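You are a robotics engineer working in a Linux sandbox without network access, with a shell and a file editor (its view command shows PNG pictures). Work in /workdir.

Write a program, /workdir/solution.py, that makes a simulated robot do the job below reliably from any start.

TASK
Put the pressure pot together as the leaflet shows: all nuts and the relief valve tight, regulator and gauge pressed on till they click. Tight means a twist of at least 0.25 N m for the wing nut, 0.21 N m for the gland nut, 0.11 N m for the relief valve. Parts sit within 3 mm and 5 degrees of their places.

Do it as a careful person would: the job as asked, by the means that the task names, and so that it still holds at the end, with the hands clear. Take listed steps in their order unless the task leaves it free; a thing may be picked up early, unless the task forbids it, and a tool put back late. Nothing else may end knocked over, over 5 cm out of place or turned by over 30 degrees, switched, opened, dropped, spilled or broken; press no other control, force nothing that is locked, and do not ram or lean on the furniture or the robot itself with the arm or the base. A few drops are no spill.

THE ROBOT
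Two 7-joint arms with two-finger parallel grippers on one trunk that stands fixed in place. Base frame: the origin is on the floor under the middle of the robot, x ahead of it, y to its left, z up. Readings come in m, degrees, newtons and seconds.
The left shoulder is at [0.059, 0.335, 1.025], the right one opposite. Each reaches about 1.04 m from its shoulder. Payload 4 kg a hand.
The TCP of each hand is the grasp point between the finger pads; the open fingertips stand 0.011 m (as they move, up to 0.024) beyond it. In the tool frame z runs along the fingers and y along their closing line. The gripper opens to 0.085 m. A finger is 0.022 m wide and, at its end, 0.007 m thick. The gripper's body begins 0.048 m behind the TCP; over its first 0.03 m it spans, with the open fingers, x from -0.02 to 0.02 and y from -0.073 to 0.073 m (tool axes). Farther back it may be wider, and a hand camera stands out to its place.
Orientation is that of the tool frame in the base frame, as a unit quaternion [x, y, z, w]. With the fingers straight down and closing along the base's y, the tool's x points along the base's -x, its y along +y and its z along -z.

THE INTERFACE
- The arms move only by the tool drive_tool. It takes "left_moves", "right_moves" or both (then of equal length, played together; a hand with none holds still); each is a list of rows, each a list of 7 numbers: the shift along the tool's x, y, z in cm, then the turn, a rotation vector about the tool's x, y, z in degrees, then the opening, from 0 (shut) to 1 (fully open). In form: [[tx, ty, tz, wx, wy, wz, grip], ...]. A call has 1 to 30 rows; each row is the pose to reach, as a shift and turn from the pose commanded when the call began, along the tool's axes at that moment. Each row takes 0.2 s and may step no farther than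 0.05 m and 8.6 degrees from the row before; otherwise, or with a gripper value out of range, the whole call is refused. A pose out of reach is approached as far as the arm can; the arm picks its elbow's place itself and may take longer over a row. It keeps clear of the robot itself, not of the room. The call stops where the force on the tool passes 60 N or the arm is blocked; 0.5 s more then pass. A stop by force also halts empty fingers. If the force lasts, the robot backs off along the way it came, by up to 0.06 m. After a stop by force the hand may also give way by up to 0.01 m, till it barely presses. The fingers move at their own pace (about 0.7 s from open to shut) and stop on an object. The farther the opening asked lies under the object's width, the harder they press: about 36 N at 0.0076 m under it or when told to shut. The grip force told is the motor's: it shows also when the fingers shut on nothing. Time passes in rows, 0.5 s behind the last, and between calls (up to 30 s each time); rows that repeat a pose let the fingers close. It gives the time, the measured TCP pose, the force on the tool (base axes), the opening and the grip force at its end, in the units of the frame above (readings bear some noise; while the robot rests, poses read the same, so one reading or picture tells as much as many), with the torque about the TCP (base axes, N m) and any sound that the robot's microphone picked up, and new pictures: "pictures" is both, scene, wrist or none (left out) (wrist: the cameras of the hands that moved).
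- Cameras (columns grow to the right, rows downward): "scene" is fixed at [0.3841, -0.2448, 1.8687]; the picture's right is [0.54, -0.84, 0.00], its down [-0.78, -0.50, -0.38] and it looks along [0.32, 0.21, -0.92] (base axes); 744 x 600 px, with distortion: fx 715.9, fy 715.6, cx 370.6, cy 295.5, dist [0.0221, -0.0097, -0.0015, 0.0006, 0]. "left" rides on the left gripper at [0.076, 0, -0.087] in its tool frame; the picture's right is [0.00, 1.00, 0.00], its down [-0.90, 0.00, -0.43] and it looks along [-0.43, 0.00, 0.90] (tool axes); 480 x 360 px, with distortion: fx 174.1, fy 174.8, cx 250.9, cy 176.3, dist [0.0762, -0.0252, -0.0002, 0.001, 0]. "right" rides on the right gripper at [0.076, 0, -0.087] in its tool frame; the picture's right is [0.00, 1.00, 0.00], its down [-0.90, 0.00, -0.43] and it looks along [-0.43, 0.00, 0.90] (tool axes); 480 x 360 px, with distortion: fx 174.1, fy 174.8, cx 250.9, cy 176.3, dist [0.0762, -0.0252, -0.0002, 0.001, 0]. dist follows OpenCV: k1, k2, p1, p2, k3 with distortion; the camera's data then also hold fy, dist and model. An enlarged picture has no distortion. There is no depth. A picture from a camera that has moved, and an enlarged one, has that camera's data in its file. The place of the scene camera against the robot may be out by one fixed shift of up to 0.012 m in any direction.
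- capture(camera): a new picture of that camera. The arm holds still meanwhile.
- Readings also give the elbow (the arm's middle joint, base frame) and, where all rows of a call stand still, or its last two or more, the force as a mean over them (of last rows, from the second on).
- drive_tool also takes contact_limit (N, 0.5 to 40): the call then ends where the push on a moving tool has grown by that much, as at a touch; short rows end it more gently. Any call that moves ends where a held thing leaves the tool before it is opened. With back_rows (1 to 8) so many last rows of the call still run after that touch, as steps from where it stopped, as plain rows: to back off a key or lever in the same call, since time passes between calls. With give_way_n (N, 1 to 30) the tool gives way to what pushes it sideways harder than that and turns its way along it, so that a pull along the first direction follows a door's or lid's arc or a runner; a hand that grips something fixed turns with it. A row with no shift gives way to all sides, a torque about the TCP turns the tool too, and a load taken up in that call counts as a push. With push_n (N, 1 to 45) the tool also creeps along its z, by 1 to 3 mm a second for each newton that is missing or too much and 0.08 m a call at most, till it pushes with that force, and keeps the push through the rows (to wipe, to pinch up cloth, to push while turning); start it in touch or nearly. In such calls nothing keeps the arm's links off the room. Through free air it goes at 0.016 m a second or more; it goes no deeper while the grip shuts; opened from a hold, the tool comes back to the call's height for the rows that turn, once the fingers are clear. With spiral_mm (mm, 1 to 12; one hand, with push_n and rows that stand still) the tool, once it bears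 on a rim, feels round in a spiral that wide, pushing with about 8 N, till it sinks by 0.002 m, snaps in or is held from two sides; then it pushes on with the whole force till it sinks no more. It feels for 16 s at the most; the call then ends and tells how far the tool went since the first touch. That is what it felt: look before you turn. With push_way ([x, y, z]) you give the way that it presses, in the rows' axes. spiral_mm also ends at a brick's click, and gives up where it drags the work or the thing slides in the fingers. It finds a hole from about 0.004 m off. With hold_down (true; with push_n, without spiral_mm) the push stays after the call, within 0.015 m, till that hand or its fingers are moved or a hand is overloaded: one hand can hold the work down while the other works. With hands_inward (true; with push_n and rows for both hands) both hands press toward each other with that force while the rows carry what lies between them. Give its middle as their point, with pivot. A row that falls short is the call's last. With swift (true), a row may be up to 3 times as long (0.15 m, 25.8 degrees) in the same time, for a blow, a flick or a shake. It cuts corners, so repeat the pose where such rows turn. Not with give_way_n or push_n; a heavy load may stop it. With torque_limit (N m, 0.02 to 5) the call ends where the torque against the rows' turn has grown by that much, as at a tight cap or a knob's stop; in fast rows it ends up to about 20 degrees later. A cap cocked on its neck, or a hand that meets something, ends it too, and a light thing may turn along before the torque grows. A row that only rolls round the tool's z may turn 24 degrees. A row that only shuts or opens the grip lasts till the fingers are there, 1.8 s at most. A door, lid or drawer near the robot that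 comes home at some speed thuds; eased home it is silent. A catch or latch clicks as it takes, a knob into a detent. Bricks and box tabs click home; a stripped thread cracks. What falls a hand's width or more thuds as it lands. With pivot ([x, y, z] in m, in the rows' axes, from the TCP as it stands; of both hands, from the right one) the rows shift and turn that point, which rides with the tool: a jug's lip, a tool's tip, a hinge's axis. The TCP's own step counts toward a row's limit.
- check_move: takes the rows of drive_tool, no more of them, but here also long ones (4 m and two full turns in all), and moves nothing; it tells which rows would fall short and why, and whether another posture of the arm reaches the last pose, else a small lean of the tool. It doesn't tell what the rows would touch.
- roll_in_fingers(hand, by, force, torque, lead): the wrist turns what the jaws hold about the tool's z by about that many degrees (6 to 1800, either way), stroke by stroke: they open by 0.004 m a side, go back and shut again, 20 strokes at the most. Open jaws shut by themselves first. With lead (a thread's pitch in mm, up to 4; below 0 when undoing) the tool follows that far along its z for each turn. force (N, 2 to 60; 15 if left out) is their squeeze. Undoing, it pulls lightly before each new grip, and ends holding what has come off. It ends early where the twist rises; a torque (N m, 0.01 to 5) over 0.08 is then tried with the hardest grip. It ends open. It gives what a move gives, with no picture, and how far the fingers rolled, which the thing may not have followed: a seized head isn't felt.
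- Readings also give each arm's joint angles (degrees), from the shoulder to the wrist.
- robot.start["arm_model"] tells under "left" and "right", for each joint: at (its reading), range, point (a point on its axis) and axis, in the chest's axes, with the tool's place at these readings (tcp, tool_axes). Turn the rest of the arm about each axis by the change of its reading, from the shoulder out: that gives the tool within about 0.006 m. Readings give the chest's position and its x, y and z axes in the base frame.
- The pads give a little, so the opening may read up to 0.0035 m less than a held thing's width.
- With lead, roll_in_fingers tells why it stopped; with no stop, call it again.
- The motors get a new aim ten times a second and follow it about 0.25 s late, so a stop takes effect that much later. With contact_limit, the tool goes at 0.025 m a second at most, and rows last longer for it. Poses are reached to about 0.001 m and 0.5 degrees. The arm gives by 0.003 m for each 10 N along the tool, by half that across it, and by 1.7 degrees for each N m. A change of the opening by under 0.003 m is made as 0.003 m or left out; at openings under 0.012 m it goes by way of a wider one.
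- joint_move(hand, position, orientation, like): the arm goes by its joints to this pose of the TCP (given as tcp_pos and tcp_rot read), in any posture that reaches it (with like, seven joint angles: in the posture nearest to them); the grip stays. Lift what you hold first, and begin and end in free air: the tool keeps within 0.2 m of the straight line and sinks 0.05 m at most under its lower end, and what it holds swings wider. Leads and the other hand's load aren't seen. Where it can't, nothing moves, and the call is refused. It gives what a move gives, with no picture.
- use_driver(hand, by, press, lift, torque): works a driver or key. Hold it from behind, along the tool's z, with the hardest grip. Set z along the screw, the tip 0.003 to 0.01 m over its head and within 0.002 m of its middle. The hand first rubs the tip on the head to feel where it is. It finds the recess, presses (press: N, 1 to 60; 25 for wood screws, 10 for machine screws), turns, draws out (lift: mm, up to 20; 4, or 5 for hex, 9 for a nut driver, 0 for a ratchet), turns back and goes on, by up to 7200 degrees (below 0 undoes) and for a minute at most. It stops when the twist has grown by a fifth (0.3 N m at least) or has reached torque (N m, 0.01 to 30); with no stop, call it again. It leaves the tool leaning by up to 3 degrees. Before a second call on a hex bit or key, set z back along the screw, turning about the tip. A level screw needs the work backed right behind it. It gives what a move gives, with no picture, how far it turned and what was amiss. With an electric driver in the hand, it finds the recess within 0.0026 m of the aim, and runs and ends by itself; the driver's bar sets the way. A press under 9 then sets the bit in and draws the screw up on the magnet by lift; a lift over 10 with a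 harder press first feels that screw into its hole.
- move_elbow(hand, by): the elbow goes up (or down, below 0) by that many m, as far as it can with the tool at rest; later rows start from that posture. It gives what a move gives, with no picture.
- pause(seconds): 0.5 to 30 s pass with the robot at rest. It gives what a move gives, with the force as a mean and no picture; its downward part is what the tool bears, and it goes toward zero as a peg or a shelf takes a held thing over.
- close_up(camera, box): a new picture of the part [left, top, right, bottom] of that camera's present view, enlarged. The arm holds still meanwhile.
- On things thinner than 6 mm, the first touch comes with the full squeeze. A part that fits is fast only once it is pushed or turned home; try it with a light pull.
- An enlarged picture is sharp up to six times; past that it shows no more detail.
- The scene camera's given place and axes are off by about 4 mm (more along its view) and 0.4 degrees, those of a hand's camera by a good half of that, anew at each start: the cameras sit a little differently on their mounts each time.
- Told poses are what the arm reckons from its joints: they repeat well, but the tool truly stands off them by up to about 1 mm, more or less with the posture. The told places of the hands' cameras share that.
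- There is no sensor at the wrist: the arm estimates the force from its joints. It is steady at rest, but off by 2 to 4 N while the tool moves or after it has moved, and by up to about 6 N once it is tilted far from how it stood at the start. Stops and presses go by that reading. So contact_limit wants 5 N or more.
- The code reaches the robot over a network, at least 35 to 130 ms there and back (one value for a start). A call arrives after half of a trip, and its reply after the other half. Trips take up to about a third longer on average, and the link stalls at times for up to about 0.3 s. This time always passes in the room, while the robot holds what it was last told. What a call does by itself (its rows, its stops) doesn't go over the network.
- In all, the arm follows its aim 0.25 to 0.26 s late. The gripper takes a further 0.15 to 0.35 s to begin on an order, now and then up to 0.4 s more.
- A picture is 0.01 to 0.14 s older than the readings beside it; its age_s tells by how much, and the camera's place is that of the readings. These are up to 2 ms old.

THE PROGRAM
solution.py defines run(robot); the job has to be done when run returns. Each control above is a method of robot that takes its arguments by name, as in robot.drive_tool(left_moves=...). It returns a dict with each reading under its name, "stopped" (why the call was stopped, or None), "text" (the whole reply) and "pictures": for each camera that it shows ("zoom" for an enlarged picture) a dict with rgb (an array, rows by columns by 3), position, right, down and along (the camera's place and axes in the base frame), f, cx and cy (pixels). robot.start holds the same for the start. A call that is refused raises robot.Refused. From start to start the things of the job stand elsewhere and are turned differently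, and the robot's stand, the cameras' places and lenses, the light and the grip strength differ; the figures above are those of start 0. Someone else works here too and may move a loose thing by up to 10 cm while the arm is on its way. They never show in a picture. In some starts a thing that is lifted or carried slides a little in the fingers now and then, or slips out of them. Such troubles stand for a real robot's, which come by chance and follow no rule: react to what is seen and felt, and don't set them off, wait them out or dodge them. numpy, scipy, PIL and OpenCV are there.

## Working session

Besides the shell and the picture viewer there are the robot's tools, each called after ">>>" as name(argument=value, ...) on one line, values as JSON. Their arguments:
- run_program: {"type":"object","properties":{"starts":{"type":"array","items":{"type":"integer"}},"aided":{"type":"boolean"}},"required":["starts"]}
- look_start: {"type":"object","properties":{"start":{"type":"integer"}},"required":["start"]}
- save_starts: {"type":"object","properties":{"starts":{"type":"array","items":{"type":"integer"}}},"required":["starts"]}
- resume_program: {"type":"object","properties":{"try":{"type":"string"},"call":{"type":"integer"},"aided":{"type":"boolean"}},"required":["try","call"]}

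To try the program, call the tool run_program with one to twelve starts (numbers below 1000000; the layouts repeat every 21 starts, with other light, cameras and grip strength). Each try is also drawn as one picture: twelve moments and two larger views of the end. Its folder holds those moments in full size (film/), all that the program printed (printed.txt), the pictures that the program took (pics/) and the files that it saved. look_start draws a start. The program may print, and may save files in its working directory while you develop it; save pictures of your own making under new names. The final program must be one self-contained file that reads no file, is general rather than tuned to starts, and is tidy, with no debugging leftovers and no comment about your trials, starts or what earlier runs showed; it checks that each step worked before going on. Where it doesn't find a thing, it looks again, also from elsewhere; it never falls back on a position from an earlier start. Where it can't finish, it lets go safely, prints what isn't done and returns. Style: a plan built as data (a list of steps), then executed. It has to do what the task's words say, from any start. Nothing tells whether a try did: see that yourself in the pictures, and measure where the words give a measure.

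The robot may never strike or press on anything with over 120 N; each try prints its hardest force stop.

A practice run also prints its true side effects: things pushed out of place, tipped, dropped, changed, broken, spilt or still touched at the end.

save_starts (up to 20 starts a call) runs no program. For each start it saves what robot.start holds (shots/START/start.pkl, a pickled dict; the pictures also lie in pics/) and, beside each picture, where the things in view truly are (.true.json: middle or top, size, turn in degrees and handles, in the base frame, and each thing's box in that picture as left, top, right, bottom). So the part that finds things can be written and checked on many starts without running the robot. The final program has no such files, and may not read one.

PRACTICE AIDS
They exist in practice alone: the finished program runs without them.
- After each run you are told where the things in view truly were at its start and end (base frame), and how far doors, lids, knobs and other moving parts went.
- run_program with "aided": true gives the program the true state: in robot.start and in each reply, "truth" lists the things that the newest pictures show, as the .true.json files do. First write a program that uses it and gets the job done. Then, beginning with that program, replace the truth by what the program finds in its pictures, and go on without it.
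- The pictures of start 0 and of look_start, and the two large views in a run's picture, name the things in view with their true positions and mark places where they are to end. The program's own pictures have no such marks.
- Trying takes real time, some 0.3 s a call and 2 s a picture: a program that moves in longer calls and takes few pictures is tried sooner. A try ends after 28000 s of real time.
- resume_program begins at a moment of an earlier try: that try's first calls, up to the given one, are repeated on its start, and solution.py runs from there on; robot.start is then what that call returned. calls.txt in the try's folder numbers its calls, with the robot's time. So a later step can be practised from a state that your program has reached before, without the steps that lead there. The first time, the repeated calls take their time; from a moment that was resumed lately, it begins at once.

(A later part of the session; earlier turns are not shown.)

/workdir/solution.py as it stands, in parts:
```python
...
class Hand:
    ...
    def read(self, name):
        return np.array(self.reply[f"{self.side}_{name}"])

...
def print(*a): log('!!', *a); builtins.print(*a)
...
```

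```bash
cd /workdir; sed -n 1,60p src/20_shapes.py; cat src/30_vision.py; cat dev/build.sh; dev/build.sh; python3 - <<'E'
import ast,re
s=open('solution.py').read(); t=ast.parse(s)
names=[]
for n in ast.walk(t):
    if isinstance(n,(ast.FunctionDef,ast.ClassDef)): names.append(n.name)
for n in t.body:
    if isinstance(n,ast.Assign):
        names+=[x.id for tg in n.targets for x in ast.walk(tg) if isinstance(x,ast.Name)]
    if isinstance(n,(ast.Import,ast.ImportFrom)): names+=[a.asname or a.name for a in n.names]
print('unused',[n for n in set(names) if len(re.findall(r'\b%s\b'%n,s))<2])
L=s.split('\n'); print(len(L),'lines; >120:',sum(len(l)>120 for l in L),'>130:',sum(len(l)>130 for l in L),max(map(len,L)))
E
```

```text
# ---------------------------------------------------------------- what the parts look like
# Sizes are in mm, from the middle of a part's underside. An edge has a look: the cue (a colour
# measure) that steps across it, and whether that is higher or lower inside. It may show only on
# the side of the part that is near the camera, or only on the far one.

LIGHTER, DARKER, RED, NOT_RED, BLUE, BRASS, STEEL = (0, 1), (0, -1), (1, 1), (1, -1), (2, 1), (3, 1), (4, 1)
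ANY = (-1, 0)
ALL, NEAR, FAR = 0, 1, -1


def edge_rows(points, along, outward, look, side):
    return np.column_stack([points * MM, unit(along), unit(outward), np.tile([*look, side], (len(points), 1))])


def ring(z, r, look, side=ALL, at=(0, 0), n=None):
    n = n or int(np.clip(5 * r, 24, 120))
    a = (np.arange(n) + 0.5) * 2 * np.pi / n
    out = np.column_stack([np.cos(a), np.sin(a), 0 * a])
    return edge_rows(out * r + [*at, z], np.cross(UP, out), out, look, side)


def line(a, b, outward, look, side=ALL, n=6):
    a, b = np.array(a, float), np.array(b, float)
    points = a + (b - a) * ((np.arange(n) + 0.5) / n)[:, None]
    return edge_rows(points, np.tile(b - a, (n, 1)), np.tile(outward, (n, 1)), look, side)


def drum(z0, z1, r, look, at=(0, 0)):
    """The outline of an upright cylinder."""
    return np.vstack([ring(z1, r, look, FAR, at), ring(z0, r, look, NEAR, at)])


def hexagon(z, r, look, side, at):
    corners = [toward(a) * r + [*at, z] for a in range(0, 420, 60)]
    return np.vstack([line(p + 0.1 * (q - p), q + 0.1 * (p - q), np.cross(q - p, UP), look, side, n=5)
                      for p, q in zip(corners, corners[1:])])


def wings():
    corners = [(15, 4), (19, 14), (15, 19.7), (10, 18)]
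    return np.vstack([line((x, s * r0, z0), (x, s * r1, z1), (x, 0, 0), ANY, n=5)
                      for s in (1, -1) for x in (2, -2) for (r0, z0), (r1, z1) in zip(corners, corners[1:])])


def wing_outlines():
    """Round the wings' upper faces, as a wing nut lies."""
    corners = [(8.3, 3), (14.6, 5.7), (19, 14.2), (15.6, 19.7), (9.5, 17.7), (8, 11.2)]
    return np.vstack([line((-2, s * r0, z0), (-2, s * r1, z1), (0, s * (z1 - z0), r0 - r1), ANY, n=6)
                      for s in (1, -1) for (r0, z0), (r1, z1) in zip(corners, corners[1:])])


def raised(edges, z):
    return edges + np.eye(edges.shape[1])[2] * z * MM


@dataclass
class Shape:
    body: np.ndarray                     # edges that look the same however the part is turned
    solids: list                         # upright cylinders (x, y, r, z0, z1)
    marks: np.ndarray = None             # edges that tell how it is turned

# ---------------------------------------------------------------- finding parts in pictures

def place_of_camera(picture):
    u, _, vt = np.linalg.svd(np.array([picture[k] for k in ("right", "down", "along")]))
    return Pose(picture["position"], (u @ vt).T)


class View:
    """A picture from a camera at the place `told`, which `mount` corrects (shift, turn; own axes).
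    `hidden(points, eye)` tells which points something covers."""

    def __init__(self, picture, told, mount, hidden):
        self.told = told
        self.remount(mount)
        self.f = np.array([picture["f"], picture.get("fy", picture["f"])])
        self.centre = np.array([picture["cx"], picture["cy"]])
        self.dist = picture.get("dist")
        self.hidden = hidden
        self.rgb = picture["rgb"]
        r, g, b = np.moveaxis(self.rgb.astype(np.float32), 2, 0)
        self.cues = [np.log(r + g + b + 40) / 2, (r - g) / (r + g + 30), (b - r) / (b + r + 30),
                     (g - b) / (g + b + 30), np.log(np.maximum(b - 0.4 * np.abs(r - b), 0) + 13) / 2]
        self.size = np.array(r.shape[::-1])

    def pictures_of(self, cue):
        return [self.cues[0], self.cues[1], self.cues[3]] if cue == ANY[0] else [self.cues[int(cue)]]

    def remount(self, mount):
        self.mount = mount
        self.camera = self.told @ Pose(mount[:3], Rotation.from_rotvec(mount[3:]).as_matrix())
        self.eye = self.camera.p

    def project(self, points):
        q = (points - self.eye) @ self.camera.R
        xy = q[..., :2] / np.maximum(q[..., 2:], 1e-3)
        if self.dist is not None:
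            k1, k2, p1, p2, _ = self.dist
            x, y = xy[..., 0], xy[..., 1]
            rr = np.minimum(x * x + y * y, 3.5)
            radial = 1 + k1 * rr + k2 * rr * rr
            xy = np.stack([x * radial + 2 * p1 * x * y + p2 * (rr + 2 * x * x),
                           y * radial + p1 * (rr + 2 * y * y) + 2 * p2 * x * y], -1)
        return xy * self.f + self.centre

    def shows(self, points, margin=3):
        uv = self.project(points)
        return np.all((uv > margin) & (uv < self.size - 1 - margin), -1)

    def pixel(self, point):
        """The width of a pixel at that point."""
        return float((point - self.eye) @ self.camera.R[:, 2] / self.f[0])


def behind(solids, points, eye, slack):
    """Which points are covered by upright cylinders, grown by `slack`."""
    x, y, r, z0, z1 = solids.T[:, :, None]
    ray = eye - points
    rise = np.where(np.abs(ray[:, 2]) < 1e-9, 1e-9, ray[:, 2])
    a, b = (z0 - slack - points[:, 2]) / rise, (z1 + slack - points[:, 2]) / rise
    first, last = np.maximum(np.minimum(a, b), 0), np.minimum(np.maximum(a, b), 1)
    dx, dy = points[:, 0] - x, points[:, 1] - y
    t = np.clip(-(dx * ray[:, 0] + dy * ray[:, 1]) / (ray[:, 0] ** 2 + ray[:, 1] ** 2 + 1e-12), first, last)
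    return np.any((first < last) & (np.hypot(dx + t * ray[:, 0], dy + t * ray[:, 1]) < r + slack), 0)


def facing(edges, solids, eye):
    """Those edges that a part shows to an eye, both in the part's own frame."""
    toward_eye = np.sum(unit(eye - edges[:, :3]) * edges[:, 6:9], 1)
    edges = edges[(edges[:, 11] == ALL) | (edges[:, 11] * toward_eye > 0)]
    return edges[~behind(solids, edges[:, :3], eye, -0.7 * MM)]


def contour(eye, look, *profile):
    """The outline of a turned body: where its surface turns away from that eye."""
    corners = np.array([(0, profile[0][1]), *profile, (0, profile[-1][1])], float)
    normals, sight = unit(np.diff(corners, axis=0)[:, ::-1] * [1, -1]), eye / MM
    for (r, z), pair in zip(corners[1:-1], zip(normals, normals[1:])):
        rim = ring(z, r, look)
        below, above = (rim[:, 6:9] * out + UP * up for out, up in pair)
        rim[:, 6:9] = unit(below + above)
        yield rim[np.sum(below * (eye - rim[:, :3]), 1) * np.sum(above * (eye - rim[:, :3]), 1) < 0]
    for (r0, z0), (r1, z1), (out, up) in zip(corners[1:-2], corners[2:-1], normals[1:-1]):
        cosine = (r0 - up / out * (sight[2] - z0)) / max(flat(sight), 1)
        for s in (1, -1) if abs(cosine) < 0.9 else ():
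            side = toward(heading(sight) + s * np.degrees(np.arccos(cosine)))
            yield line(side * r0 + UP * z0, side * r1 + UP * z1, side * out + UP * up, look, n=int(np.sqrt(10 * (z1 - z0))))


def all_edges(shape, eye):
    rows = [shape.body] + ([] if shape.marks is None else [shape.marks])
    rows += [edges for profile in shape.profiles for edges in contour(eye, *profile)]
    for x, y, r, z0, z1, look in shape.flanks:
        sight = (eye / MM - [x, y, 0]) * [1, 1, 0]
        for s in (1, -1) if flat(sight) > 2 * r else ():
            out = toward(heading(sight) + s * np.degrees(np.arccos(r / flat(sight))))
            rows.append(line(out * r + [x, y, z0], out * r + [x, y, z1], out, look, n=int(4 + (z1 - z0) / 3)))
    return np.vstack(rows)


def seen_edges(view, shape, pose):
    """The edges of a part at that pose that lie in the picture and aren't covered."""
    eye = pose.inverse()(view.eye)
    edges = facing(all_edges(shape, eye), shape.solids, eye)
    points = pose(edges[:, :3])
    return edges[view.shows(points) & ~view.hidden(points, view.eye)]


def steps_across(view, edges, pose, reach):
    """How sharply each edge's cue steps, up to `reach` pixels to both sides of where it should lie.
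    Gives the pixels, their normals, the offsets tried and the steps (edges by offsets)."""
    uv = view.project(pose(edges[:, :3]))
    along = unit(view.project(pose(edges[:, :3] + 1e-4 * edges[:, 3:6])) - uv)
    normal = along[:, ::-1] * [1, -1]
    normal *= np.sign(np.sum(normal * (view.project(pose(edges[:, :3] + 1e-4 * edges[:, 6:9])) - uv), 1))[:, None]
    offsets = np.arange(-np.ceil(reach) - 3, np.ceil(reach) + 3.1, 0.5)
    at = uv[:, None, None] + offsets[:, None, None] * normal[:, None, None] \
        + np.array([-1.5, 0, 1.5])[:, None] * along[:, None, None]
    step = np.zeros((len(edges), len(offsets)))
    for cue in np.unique(edges[:, 9]):
        own = edges[:, 9] == cue
        profiles = [map_coordinates(picture, [at[own, ..., 1], at[own, ..., 0]], order=1, mode="nearest").mean(2)
                    for picture in view.pictures_of(cue)]
        steps = -2 * gaussian_filter1d(np.array(profiles), 1.5, axis=2, order=1)
        step[own] = np.linalg.norm(steps, axis=0) if cue == ANY[0] else steps[0] * edges[own, 10:11]
    return uv, normal, offsets[5:-5], step[:, 5:-5]


FAINT = 0.012        # the step per pixel of a cue below which an edge hardly counts


def stencil(view, shape, pose, step):
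    """A part's edges, cast from the eye onto levels of a grid round its middle: rows of
    (level, cue, column, row, the outward direction's x and y, sign)."""
    eye = pose.inverse()(view.eye)
    edges = facing(all_edges(shape.plain, eye), shape.solids, eye)
    edges = edges[::1 + len(edges) // 70 * (pose.tilt > 1)]
    points = pose(edges[:, :3])
    rays = (points - view.eye) / (points - view.eye)[:, 2:]
    levels = np.rint(points[:, 2] / (2 * step))
    cells = (points + rays * (levels * 2 * step - points[:, 2])[:, None] - pose(shape.middle)) / step
    along, outward = (way - rays * way[:, 2:] for way in (edges[:, 3:6] @ pose.R.T, edges[:, 6:9] @ pose.R.T))
    normals = unit(np.cross(along, UP))
    normals *= np.sign(np.sum(normals * outward, 1))[:, None]
    return np.column_stack([levels, edges[:, 9], np.rint(cells[:, :2]), normals[:, :2], edges[:, 10]])


def scan(view, shape, poses, radius, count=1):
    """The likeliest of these poses, each shifted sideways by up to `radius`, as (score, pose).
    In all of them the part's middle is over the same spot."""
    middle = poses[0](shape.middle)
    step = max(view.pixel(poses[0](UP * shape.height)), radius / 150, shape.radius / 60, 1.8 * MM * bool(shape.profiles))
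    stencils = [stencil(view, shape, pose, step) for pose in poses]
    n, rim = int(np.ceil(radius / step)), int(np.abs(np.vstack(stencils)[:, 2:4]).max(initial=0))
    span = np.arange(-n - rim, n + rim + 1) * step
    ground = np.stack([*np.meshgrid(span, span), np.zeros((len(span),) * 2)], -1) + middle * [1, 1, 0]
    blur = max(0.6, 0.5 * step / view.pixel(poses[0].p))

    @lru_cache(maxsize=None)
    def slopes(level, cue):
        """Where a level shows, and how the cue falls off there (for any cue: as doubled angles)."""
        points = ground + UP * level * 2 * step
        uv, coarse = view.project(points).astype(np.float32), points[::4, ::4]
        covered = view.hidden(coarse.reshape(-1, 3), view.eye).reshape(coarse.shape[:2])
        valid = view.shows(points) & ~np.kron(covered, np.ones((4, 4), bool))[:len(span), :len(span)]
        plans = [cv2.remap(cv2.GaussianBlur(picture, (0, 0), blur), uv[..., 0], uv[..., 1], cv2.INTER_LINEAR,
                           borderMode=cv2.BORDER_REPLICATE) for picture in view.pictures_of(cue)]
        gx, gy = (np.array([cv2.Sobel(plan, -1, *way) / -8 for plan in plans]) for way in ((1, 0), (0, 1)))
        weight = valid / (np.sum(gx * gx + gy * gy, 0) + FAINT ** 2)
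        if cue == ANY[0]:
            return valid, np.sum(gx * gx - gy * gy, 0) * weight, np.sum(2 * gx * gy, 0) * weight
        return valid, gx[0] * np.sqrt(weight), gy[0] * np.sqrt(weight)

    score, which = np.full((2 * n + 1,) * 2, -1, np.float32), np.zeros((2 * n + 1,) * 2, int)
    for index, edges in enumerate(stencils):
        total, shown = np.zeros((2, *score.shape), np.float32)
        for level, cue, col, row, nx, ny, sign in edges.tolist():
            col, row = int(col) + rim, int(row) + rim
            valid, a, b = (plan[row:row + 2 * n + 1, col:col + 2 * n + 1] for plan in slopes(level, cue))
            if sign:
                match = a * nx + b * ny
                total += match * np.abs(match) * sign
            else:
                total += a * (nx * nx - ny * ny) + b * (2 * nx * ny)
            shown += valid
        total /= np.maximum(shown, (0.75 if shape.profiles else 0.45) * max(len(edges), 1))
        which[total > score], score = index, np.maximum(score, total)
    found = []
    for _ in range(count):
        row, col = np.unravel_index(np.argmax(score), score.shape)
        found.append((float(score[row, col]), poses[which[row, col]].shifted(np.array([col - n, row - n, 0]) * step)))
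        cv2.circle(score, (int(col), int(row)), int(shape.radius / step), -1, -1)
    return found


def likeliest(views, shape, poses, slack=1.5):
    """The one of these poses that the pictures bear out best. Edges that it hides count as open."""
    def support(view, pose):
        edges = seen_edges(view, shape, pose)
        if not len(edges):
            return 0.0
        _, _, offsets, step = steps_across(view, edges, pose, slack)
        step = np.maximum((step * np.exp(-0.25 * (offsets / slack) ** 2)).max(1), 0)
        return np.sum(step / (step + 3 * FAINT) - 0.25)
    return max(poses, key=lambda pose: sum(support(view, pose) for view in views))


def find_yaw(view, shape, pose, within=180.0):
    """That pose, turned about the part's axis as the picture has it."""
    if shape.marks is None:
        return pose
    step = np.clip(np.degrees(1.5 * view.pixel(pose.p) / np.hypot(*shape.marks[:, :2].T).max()), 1, 3)
    angles = np.arange(0, min(within, shape.period / 2) + step / 2, step)
    stout = shape.solids / MM + np.outer(np.hypot(*shape.solids[:, :2].T) == 0, (0, 0, 2, 0, 0))
    return likeliest([view], Shape(shape.marks, stout), [pose.spun(s * a) for a in angles for s in (1, -1)])


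@dataclass
class Sighting:
    pose: Pose
    quality: float       # the share of the expected edges that lie where they should


def edge_misses(view, edges, pose, reach, axes):
    """For each edge: how far (pixels) the picture has it off; how that changes as the part moves
    along and about `axes` and the camera on its mount; how clear it is; and a pixel's width."""
    points = pose(edges[:, :3])
    pixel = view.pixel(points.mean(0))
    pixels = max(2.0, reach / pixel)
    uv, normal, offsets, step = steps_across(view, edges, pose, pixels)
    crest = (step[:, 1:-1] >= step[:, :-2]) & (step[:, 1:-1] > step[:, 2:])
    i = 1 + np.argmax(step[:, 1:-1] * crest * np.exp(-0.5 * (offsets[1:-1] / pixels) ** 2), 1)
    k = np.arange(len(i))
    a, b, c = step[k, i - 1], step[k, i], step[k, i + 1]
    miss = offsets[i] + 0.25 * np.clip((a - c) / np.minimum(a - 2 * b + c, -1e-9), -1, 1)
    b = np.maximum(b, 0) * crest[k, i - 1]
    pull = np.stack([np.sum((view.project(points + 1e-6 * e) - uv) * normal, 1) / 1e-6 for e in np.eye(3)], 1)
    slopes = np.hstack([pull @ axes, np.cross(points - pose.p, pull) @ axes,
                        -pull @ view.camera.R, -np.cross(points - view.eye, pull) @ view.camera.R])
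    return miss, slopes, b * b / (b * b + FAINT ** 2), np.full(len(b), pixel)


def gleam(view, shape, pose):
    """The share of a bar's length over which it is paler than what lies to both sides of it."""
    axis = pose(np.outer(np.linspace(0.02, 0.98, 40), UP * shape.height))
    shown = view.shows(axis, 10) & ~view.hidden(axis, view.eye)
    uv = view.project(axis + np.multiply.outer([-8, -2, 0, 2, 8], unit(np.cross(pose.R[:, 2], axis - view.eye))) * MM)
    pale = map_coordinates(view.cues[STEEL[0]], [uv[..., 1], uv[..., 0]], order=1, mode="nearest")
    return np.sum(shown & (pale[1:4].max(0) > pale[::4].max(0) + 0.17)) / max(shown.sum(), 0.7 * len(axis))


def fit(views, shape, pose, play, axes=np.eye(3), reach=3 * MM, mount_play=None):
    """Refines a pose on the part's edges. `play` tells how far it may be off along and about
    `axes` (m and radians; 0 holds it). With `mount_play` it refines the views' mount as well."""
    play = np.r_[play, mount_play or np.zeros(6)]
    x, now, mount0 = np.zeros(12), pose, views[0].mount
    for share in (1, 0.7, 0.45, 0.3, 0.15, 0.1):
        seen = [(view, seen_edges(view, shape, now)) for view in views]
        count = sum(len(edges) for _, edges in seen)
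        if count < 15:
            return Sighting(pose, 0.0)
        miss, slopes, clear, pixel = map(np.concatenate, zip(*(
            edge_misses(view, edges, now, share * reach, axes) for view, edges in seen if len(edges))))
        spread = np.maximum(0.7, max(0.15 * MM, 0.3 * share * reach) / pixel)
        slopes, left = slopes * play, miss
        for _ in range(4):
            weight = 0.16 * clear / (spread ** 2 + left ** 2)
            stiffness = slopes.T @ (slopes * weight[:, None]) + np.eye(12)
            dx = np.linalg.solve(stiffness, slopes.T @ (weight * miss) - x)
            left = miss - slopes @ dx
        x = x + dx
        shift, swing, mount = np.split(x * play, (3, 6))
        now = Pose(pose.p + axes @ shift, Rotation.from_rotvec(axes @ swing).as_matrix() @ pose.R)
        for view in views if mount_play else []:
            view.remount(mount0 + mount)
    quality = np.sum(clear * np.exp(-0.125 * (left / np.minimum(spread, 1.2)) ** 2)) / max(count, 30)
    return Sighting(now, np.sqrt(quality) * np.mean([gleam(view, shape, now) for view in views]) if shape.bar else quality)
#!/bin/bash
# usage: dev/build.sh [extra files...]  -> solution.py = src + extras
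cd /workdir; cat src/*.py "$@" > solution.py; python3 -m py_compile solution.py
unused ['__call__', '__post_init__', '__matmul__', 'run']
2063 lines; >120: 41 >130: 8 135
```

```bash
cd /workdir && ls && cat dev/build.sh && wc solution.py && awk 'length>120{print FILENAME": "FNR": "length}' src/* | head -60
```

```text
__pycache__
dev
pics
runs
shots
solution.py
src
start0
#!/bin/bash
# usage: dev/build.sh [extra files...]  -> solution.py = src + extras
cd /workdir; cat src/*.py "$@" > solution.py; python3 -m py_compile solution.py
  2062  13320 106536 solution.py
src/20_shapes.py: 93: 125
src/20_shapes.py: 161: 124
src/20_shapes.py: 162: 121
src/30_vision.py: 87: 124
src/30_vision.py: 152: 121
src/30_vision.py: 277: 123
src/40_hand.py: 187: 123
src/40_hand.py: 264: 122
src/60_bench.py: 61: 122
src/60_bench.py: 69: 125
src/60_bench.py: 106: 135
src/60_bench.py: 140: 123
src/60_bench.py: 144: 129
src/60_bench.py: 148: 131
src/60_bench.py: 189: 128
src/60_bench.py: 199: 122
src/60_bench.py: 243: 122
src/60_bench.py: 269: 126
src/60_bench.py: 270: 124
src/60_bench.py: 281: 123
src/60_bench.py: 312: 129
src/60_bench.py: 313: 135
src/60_bench.py: 337: 122
src/60_bench.py: 353: 122
src/70_crew.py: 166: 124
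src/70_crew.py: 171: 123
src/70_crew.py: 179: 129
src/70_crew.py: 180: 133
src/70_crew.py: 262: 124
src/70_crew.py: 280: 126
src/70_crew.py: 287: 121
src/70_crew.py: 322: 129
src/70_crew.py: 323: 131
src/75_job.py: 88: 125
src/75_job.py: 98: 134
src/75_job.py: 100: 135
src/75_job.py: 191: 131
src/75_job.py: 241: 126
src/75_job.py: 268: 125
src/75_job.py: 293: 125
src/75_job.py: 414: 124
```

```bash
cd /workdir && cp solution.py /tmp/before_wrap.py && awk 'length>120{print FILENAME":"FNR":"$0}' src/*
```

```text
src/20_shapes.py:93:                      + [hexagon(z, r, BRASS, side, at) for at in PORTS for z, r, side in ((14, 10.2, FAR), (6.2, 10, NEAR))]
src/20_shapes.py:161:                  profiles=((STEEL, (3, 0.5), (3, 122)), (STEEL, (8.5, 122), (8.5, 126.3)), (STEEL, (4, 126.3), (4, 151)))),
src/20_shapes.py:162:    "gland nut": fallen("gland nut", [ring(15.3, 7.15, DARKER), ring(0, 10.9, ANY)], (BRASS, (15.4, 0.3), (15.4, 15.3))),
src/30_vision.py:87:            yield line(side * r0 + UP * z0, side * r1 + UP * z1, side * out + UP * up, look, n=int(np.sqrt(10 * (z1 - z0))))
src/30_vision.py:152:    step = max(view.pixel(poses[0](UP * shape.height)), radius / 150, shape.radius / 60, 1.8 * MM * bool(shape.profiles))
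src/30_vision.py:277:    return Sighting(now, np.sqrt(quality) * np.mean([gleam(view, shape, now) for view in views]) if shape.bar else quality)
src/40_hand.py:187:                                 Rotation.from_rotvec(Rotation.from_matrix(off.R).as_rotvec() / self.landings).as_matrix())
src/40_hand.py:264:        uv = np.clip(q[:, :2] / np.maximum(q[:, 2:], 0.01) * self.lens["f"] + [self.lens["cx"], self.lens["cy"]], 0, size)
src/60_bench.py:61:            count = 1 if tilt % 180 == 0 else 8 + int(2 * np.pi * self.shape.extent * np.sin(np.radians(tilt)) / (4 * MM))
src/60_bench.py:69:              for cuts in [np.linspace(z0, z1, 2 + int((z1 - z0) * flat(pose.R[:, 2]) / r))] for a, b in zip(cuts, cuts[1:])]
src/60_bench.py:106:    """How far the hand behind its fingers keeps above what stands that far `over` the bench; below 0 also where it slants too much."""
src/60_bench.py:140:        washers, nuts, (tube,), (gauge,) = (np.array([part.home.p * [1, 1, 0] for part in self.parts if part.kind == kind])
src/60_bench.py:144:        bars = [[*(washer + across * off * MM)[:2], 0.0055, 0, BENCH + 0.016] for washer in washers for off in range(-12, 13, 6)]
src/60_bench.py:148:        self.rims = np.array(rim_of(middle, along, 0.2, 0.11) + rim_of(tube + unit(gauge - tube) * 0.12, gauge - tube, 0.29, 0.07))
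src/60_bench.py:189:        return sorted(tools, key=lambda tool: -min(shows(tool), 0.9) * (min(spin_left(side, tool), reach_left(side, tool)) > 0))
src/60_bench.py:199:        spots = [np.array([x, y, BENCH]) for x in np.arange(FRONT + 0.06, 0.8, 0.015) for y in np.arange(-0.5, 0.5, 0.02)]
src/60_bench.py:243:                passing = (tool.at_height(0)(body) for tool in [hand.aim] + hand.path(via.at_height(hand.aim.p[2]), 0.02))
src/60_bench.py:269:        spots = [np.array([x, y, BENCH]) for x in np.arange(FRONT + 0.06, 0.66, 0.005) for y in np.arange(-0.12, 0.12, 0.004)]
src/60_bench.py:270:        return max(spots, key=lambda spot: min(self.spot_margin(spot, wanted), 0.02) - 0.05 * abs(spot[1]) + 0.01 * spot[0])
src/60_bench.py:281:        """Where to set a load down that is now at that pose: upright if the hand can, else with its top toward the arm."""
src/60_bench.py:312:                    cost = 0.5 * (slant + abs(lean)) + 100 * slope + 3 * (rise / MM + abs(aside)) + 0.3 * left + 60 * (left > 30)
src/60_bench.py:313:                    options += [(cost + shunned(tool, failed) + 60 * flat(tool.p - SHOULDERS[side]), side, load) for side in SHOULDERS]
src/60_bench.py:337:            options.append((min(margin, 0.006) - 1e-5 * abs(spin(side, tool) - 180), margin, seat.turned(turn(UP, half))))
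src/60_bench.py:353:                    + 60 * flat(part.pose.p - SHOULDERS[side]) - 25 * shows(tool) + shunned(tool, failed) + 5 * abs(aside)
src/70_crew.py:166:                   for other in self.bench.parts if other.kind == kind and self.bench.place_of(other) and not other.missing)
src/70_crew.py:171:        for candidate in sorted(found, key=lambda candidate: (candidate.kind in ("washer", "wing nut"), -candidate.score)):
src/70_crew.py:179:            doubts = sum(candidate.kind == other.kind and flat(candidate.middle - other.middle) < 0.012 for other in self.doubts)
src/70_crew.py:180:            return candidate.score * 0.5 ** (doubts + self.explained(candidate)) * (not self.taken(candidate.kind, candidate.middle))
src/70_crew.py:262:        self.hover(hand, self.pot.pose.p, 0.24, lean=10 + 120 * max(flat(self.pot.pose.p - SHOULDERS[hand.side]) - 0.62, 0))
src/70_crew.py:280:            tool = Pose(self.pot.pose.p + UP * (shape.height + height), tool_axes(bearing(hand.side, self.pot.pose.p) + roll))
src/70_crew.py:287:        seen = fit(views, shape, guess, (0.02, 0.02, 0, 0, 0, 0.1), reach=8 * MM, mount_play=(0.003,) * 3 + (0.005,) * 3)
src/70_crew.py:322:            sunk = [likeliest([view], shape, [pose.shifted(-UP * slide * MM) for slide in range(3, 27, 2)], 3) for pose in swung]
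src/70_crew.py:323:            seen = best([seen.pose] + swung + sunk, (0.003, 0.002, 0.004, 0.1 if len(sags) > 1 else 0.02, 0.1, 0.05), reach=4 * MM)
src/75_job.py:88:            if self.bench.spot_margin(self.pot.pose.p, wanted) > min(self.bench.spot_margin(spot, wanted) - 2.5 * MM, 0.012):
src/75_job.py:98:            R = turn(np.cross(unit((self.pot.pose.p - SHOULDERS[hand.side]) * [1, 1, 0]), UP), lean) @ tool_axes(heading(by) + turned)
src/75_job.py:100:        tool = max(tools, key=lambda tool: min(reach_left(hand.side, tool.shifted(UP * 0.07)), 0.004, spin_left(hand.side, tool) * MM))
src/75_job.py:191:        """Takes a part the way it is to be fitted. One that lies or is cramped is first stood up in the open, but for the tube."""
src/75_job.py:241:        view = self.look(hand, self.pot.pose(np.array([*step.at[:2], min(step.mouth - 8, 130)]) * MM) + BALL * 0.03, self.pot)
src/75_job.py:268:        goal = self.lower(hand, self.line_up(hand, step), rise, short, beyond, np.clip((rise - short) / 2, 1.7 * MM, 4 * MM))
src/75_job.py:293:        """Makes sure, from several sides if need be, that a part is on its place. Gives how far it stands above its seat."""
src/75_job.py:414:            work.grasp, work.stroke, work.fast = work.grasp.swung(turn(UP, lag), work.part.seat.p), work.stroke + lag, False
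```

```bash
cd /workdir && for spec in 20_shapes:92,94 20_shapes:159,163 30_vision:87,87 30_vision:152,152 30_vision:277,277 40_hand:186,187 40_hand:264,264 60_bench:61,61 60_bench:68,69 60_bench:106,106 60_bench:140,148 60_bench:189,189 60_bench:199,199 60_bench:243,243 60_bench:269,270 60_bench:281,281 60_bench:312,313 60_bench:337,337 60_bench:352,354 70_crew:165,166 70_crew:171,171 70_crew:179,180 70_crew:262,262 70_crew:280,280 70_crew:287,287 70_crew:322,323 75_job:88,88 75_job:98,100 75_job:191,191 75_job:241,241 75_job:268,268 75_job:293,293 75_job:414,414; do f=${spec%%:*}; r=${spec##*:}; echo "--- $f $r"; sed -n "${r}p" src/$f.py; done
```

```text
--- 20_shapes 92,94
LID_MARKS = np.vstack([ring(6, 7.7, RED, at=PIN), ring(33.3, 5.3, DARKER), ring(34, 6.2, DARKER)]
                      + [hexagon(z, r, BRASS, side, at) for at in PORTS for z, r, side in ((14, 10.2, FAR), (6.2, 10, NEAR))]
                      + [ring(top, r - 1.1, ANY, at=at) for at, (r, top) in PORTS.items()])
--- 20_shapes 159,163
                       marks=wing_outlines(), sketch=wing_outlines(), period=180.0),
    "tube": Shape(ring(152, 2.93, DARKER), [(0, 0, 3, 0, 122), (0, 0, 8.8, 122, 126), (0, 0, 4, 126, 152)], bar=True,
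                  profiles=((STEEL, (3, 0.5), (3, 122)), (STEEL, (8.5, 122), (8.5, 126.3)), (STEEL, (4, 126.3), (4, 151)))),
    "gland nut": fallen("gland nut", [ring(15.3, 7.15, DARKER), ring(0, 10.9, ANY)], (BRASS, (15.4, 0.3), (15.4, 15.3))),
    "valve": fallen("valve", [ring(0, 5, DARKER)], (BRASS, (9.9, 0.5), (9.7, 22), (5.2, 26)),
--- 30_vision 87,87
            yield line(side * r0 + UP * z0, side * r1 + UP * z1, side * out + UP * up, look, n=int(np.sqrt(10 * (z1 - z0))))
--- 30_vision 152,152
    step = max(view.pixel(poses[0](UP * shape.height)), radius / 150, shape.radius / 60, 1.8 * MM * bool(shape.profiles))
--- 30_vision 277,277
    return Sighting(now, np.sqrt(quality) * np.mean([gleam(view, shape, now) for view in views]) if shape.bar else quality)
--- 40_hand 186,187
                self.aim @= Pose(off.p / self.landings,
                                 Rotation.from_rotvec(Rotation.from_matrix(off.R).as_rotvec() / self.landings).as_matrix())
--- 40_hand 264,264
        uv = np.clip(q[:, :2] / np.maximum(q[:, 2:], 0.01) * self.lens["f"] + [self.lens["cx"], self.lens["cy"]], 0, size)
--- 60_bench 61,61
            count = 1 if tilt % 180 == 0 else 8 + int(2 * np.pi * self.shape.extent * np.sin(np.radians(tilt)) / (4 * MM))
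--- 60_bench 68,69
    pieces = [(x, y, r, a, b) for x, y, r, z0, z1 in shape.solids
              for cuts in [np.linspace(z0, z1, 2 + int((z1 - z0) * flat(pose.R[:, 2]) / r))] for a, b in zip(cuts, cuts[1:])]
--- 60_bench 106,106
    """How far the hand behind its fingers keeps above what stands that far `over` the bench; below 0 also where it slants too much."""
--- 60_bench 140,148
        washers, nuts, (tube,), (gauge,) = (np.array([part.home.p * [1, 1, 0] for part in self.parts if part.kind == kind])
                                            for kind in ("washer", "wing nut", "tube", "gauge"))
        middle = np.vstack([washers, nuts]).mean(0)
        along, across, _ = np.linalg.svd(np.vstack([washers, nuts]) - middle)[2]
        bars = [[*(washer + across * off * MM)[:2], 0.0055, 0, BENCH + 0.016] for washer in washers for off in range(-12, 13, 6)]
        self.stands = np.array([[*tube[:2], 0.035, 0, BENCH + 0.045], *bars])
        self.boards = np.array([[*part.home.p[:2], part.shape.radius + 0.035, 0, BENCH + 0.022]
                                for part in self.parts if part.levels[0] > BENCH])
        self.rims = np.array(rim_of(middle, along, 0.2, 0.11) + rim_of(tube + unit(gauge - tube) * 0.12, gauge - tube, 0.29, 0.07))
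--- 60_bench 189,189
        return sorted(tools, key=lambda tool: -min(shows(tool), 0.9) * (min(spin_left(side, tool), reach_left(side, tool)) > 0))
--- 60_bench 199,199
        spots = [np.array([x, y, BENCH]) for x in np.arange(FRONT + 0.06, 0.8, 0.015) for y in np.arange(-0.5, 0.5, 0.02)]
--- 60_bench 243,243
                passing = (tool.at_height(0)(body) for tool in [hand.aim] + hand.path(via.at_height(hand.aim.p[2]), 0.02))
--- 60_bench 269,270
        spots = [np.array([x, y, BENCH]) for x in np.arange(FRONT + 0.06, 0.66, 0.005) for y in np.arange(-0.12, 0.12, 0.004)]
        return max(spots, key=lambda spot: min(self.spot_margin(spot, wanted), 0.02) - 0.05 * abs(spot[1]) + 0.01 * spot[0])
--- 60_bench 281,281
        """Where to set a load down that is now at that pose: upright if the hand can, else with its top toward the arm."""
--- 60_bench 312,313
                    cost = 0.5 * (slant + abs(lean)) + 100 * slope + 3 * (rise / MM + abs(aside)) + 0.3 * left + 60 * (left > 30)
                    options += [(cost + shunned(tool, failed) + 60 * flat(tool.p - SHOULDERS[side]), side, load) for side in SHOULDERS]
--- 60_bench 337,337
            options.append((min(margin, 0.006) - 1e-5 * abs(spin(side, tool) - 180), margin, seat.turned(turn(UP, half))))
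--- 60_bench 352,354
                cost = abs(lean) + 0.3 * max(lean, 0) + 0.03 * abs(spin(side, tool) - 180) - 100 * min(reach, 0.02) \
                    + 60 * flat(part.pose.p - SHOULDERS[side]) - 25 * shows(tool) + shunned(tool, failed) + 5 * abs(aside)
                options.append((cost, side, load))
--- 70_crew 165,166
        return any(flat(self.bench.place_of(other)(other.shape.middle) - middle) < 0.008
                   for other in self.bench.parts if other.kind == kind and self.bench.place_of(other) and not other.missing)
--- 70_crew 171,171
        for candidate in sorted(found, key=lambda candidate: (candidate.kind in ("washer", "wing nut"), -candidate.score)):
--- 70_crew 179,180
            doubts = sum(candidate.kind == other.kind and flat(candidate.middle - other.middle) < 0.012 for other in self.doubts)
            return candidate.score * 0.5 ** (doubts + self.explained(candidate)) * (not self.taken(candidate.kind, candidate.middle))
--- 70_crew 262,262
        self.hover(hand, self.pot.pose.p, 0.24, lean=10 + 120 * max(flat(self.pot.pose.p - SHOULDERS[hand.side]) - 0.62, 0))
--- 70_crew 280,280
            tool = Pose(self.pot.pose.p + UP * (shape.height + height), tool_axes(bearing(hand.side, self.pot.pose.p) + roll))
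--- 70_crew 287,287
        seen = fit(views, shape, guess, (0.02, 0.02, 0, 0, 0, 0.1), reach=8 * MM, mount_play=(0.003,) * 3 + (0.005,) * 3)
--- 70_crew 322,323
            sunk = [likeliest([view], shape, [pose.shifted(-UP * slide * MM) for slide in range(3, 27, 2)], 3) for pose in swung]
            seen = best([seen.pose] + swung + sunk, (0.003, 0.002, 0.004, 0.1 if len(sags) > 1 else 0.02, 0.1, 0.05), reach=4 * MM)
--- 75_job 88,88
            if self.bench.spot_margin(self.pot.pose.p, wanted) > min(self.bench.spot_margin(spot, wanted) - 2.5 * MM, 0.012):
--- 75_job 98,100
            R = turn(np.cross(unit((self.pot.pose.p - SHOULDERS[hand.side]) * [1, 1, 0]), UP), lean) @ tool_axes(heading(by) + turned)
            tools.append(Pose(self.pot.pose.p + UP * 0.086 + way * 0.028 - R[:, 2] * 0.02, R))
        tool = max(tools, key=lambda tool: min(reach_left(hand.side, tool.shifted(UP * 0.07)), 0.004, spin_left(hand.side, tool) * MM))
--- 75_job 191,191
        """Takes a part the way it is to be fitted. One that lies or is cramped is first stood up in the open, but for the tube."""
--- 75_job 241,241
        view = self.look(hand, self.pot.pose(np.array([*step.at[:2], min(step.mouth - 8, 130)]) * MM) + BALL * 0.03, self.pot)
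--- 75_job 268,268
        goal = self.lower(hand, self.line_up(hand, step), rise, short, beyond, np.clip((rise - short) / 2, 1.7 * MM, 4 * MM))
--- 75_job 293,293
        """Makes sure, from several sides if need be, that a part is on its place. Gives how far it stands above its seat."""
--- 75_job 414,414
            work.grasp, work.stroke, work.fast = work.grasp.swung(turn(UP, lag), work.part.seat.p), work.stroke + lag, False
```

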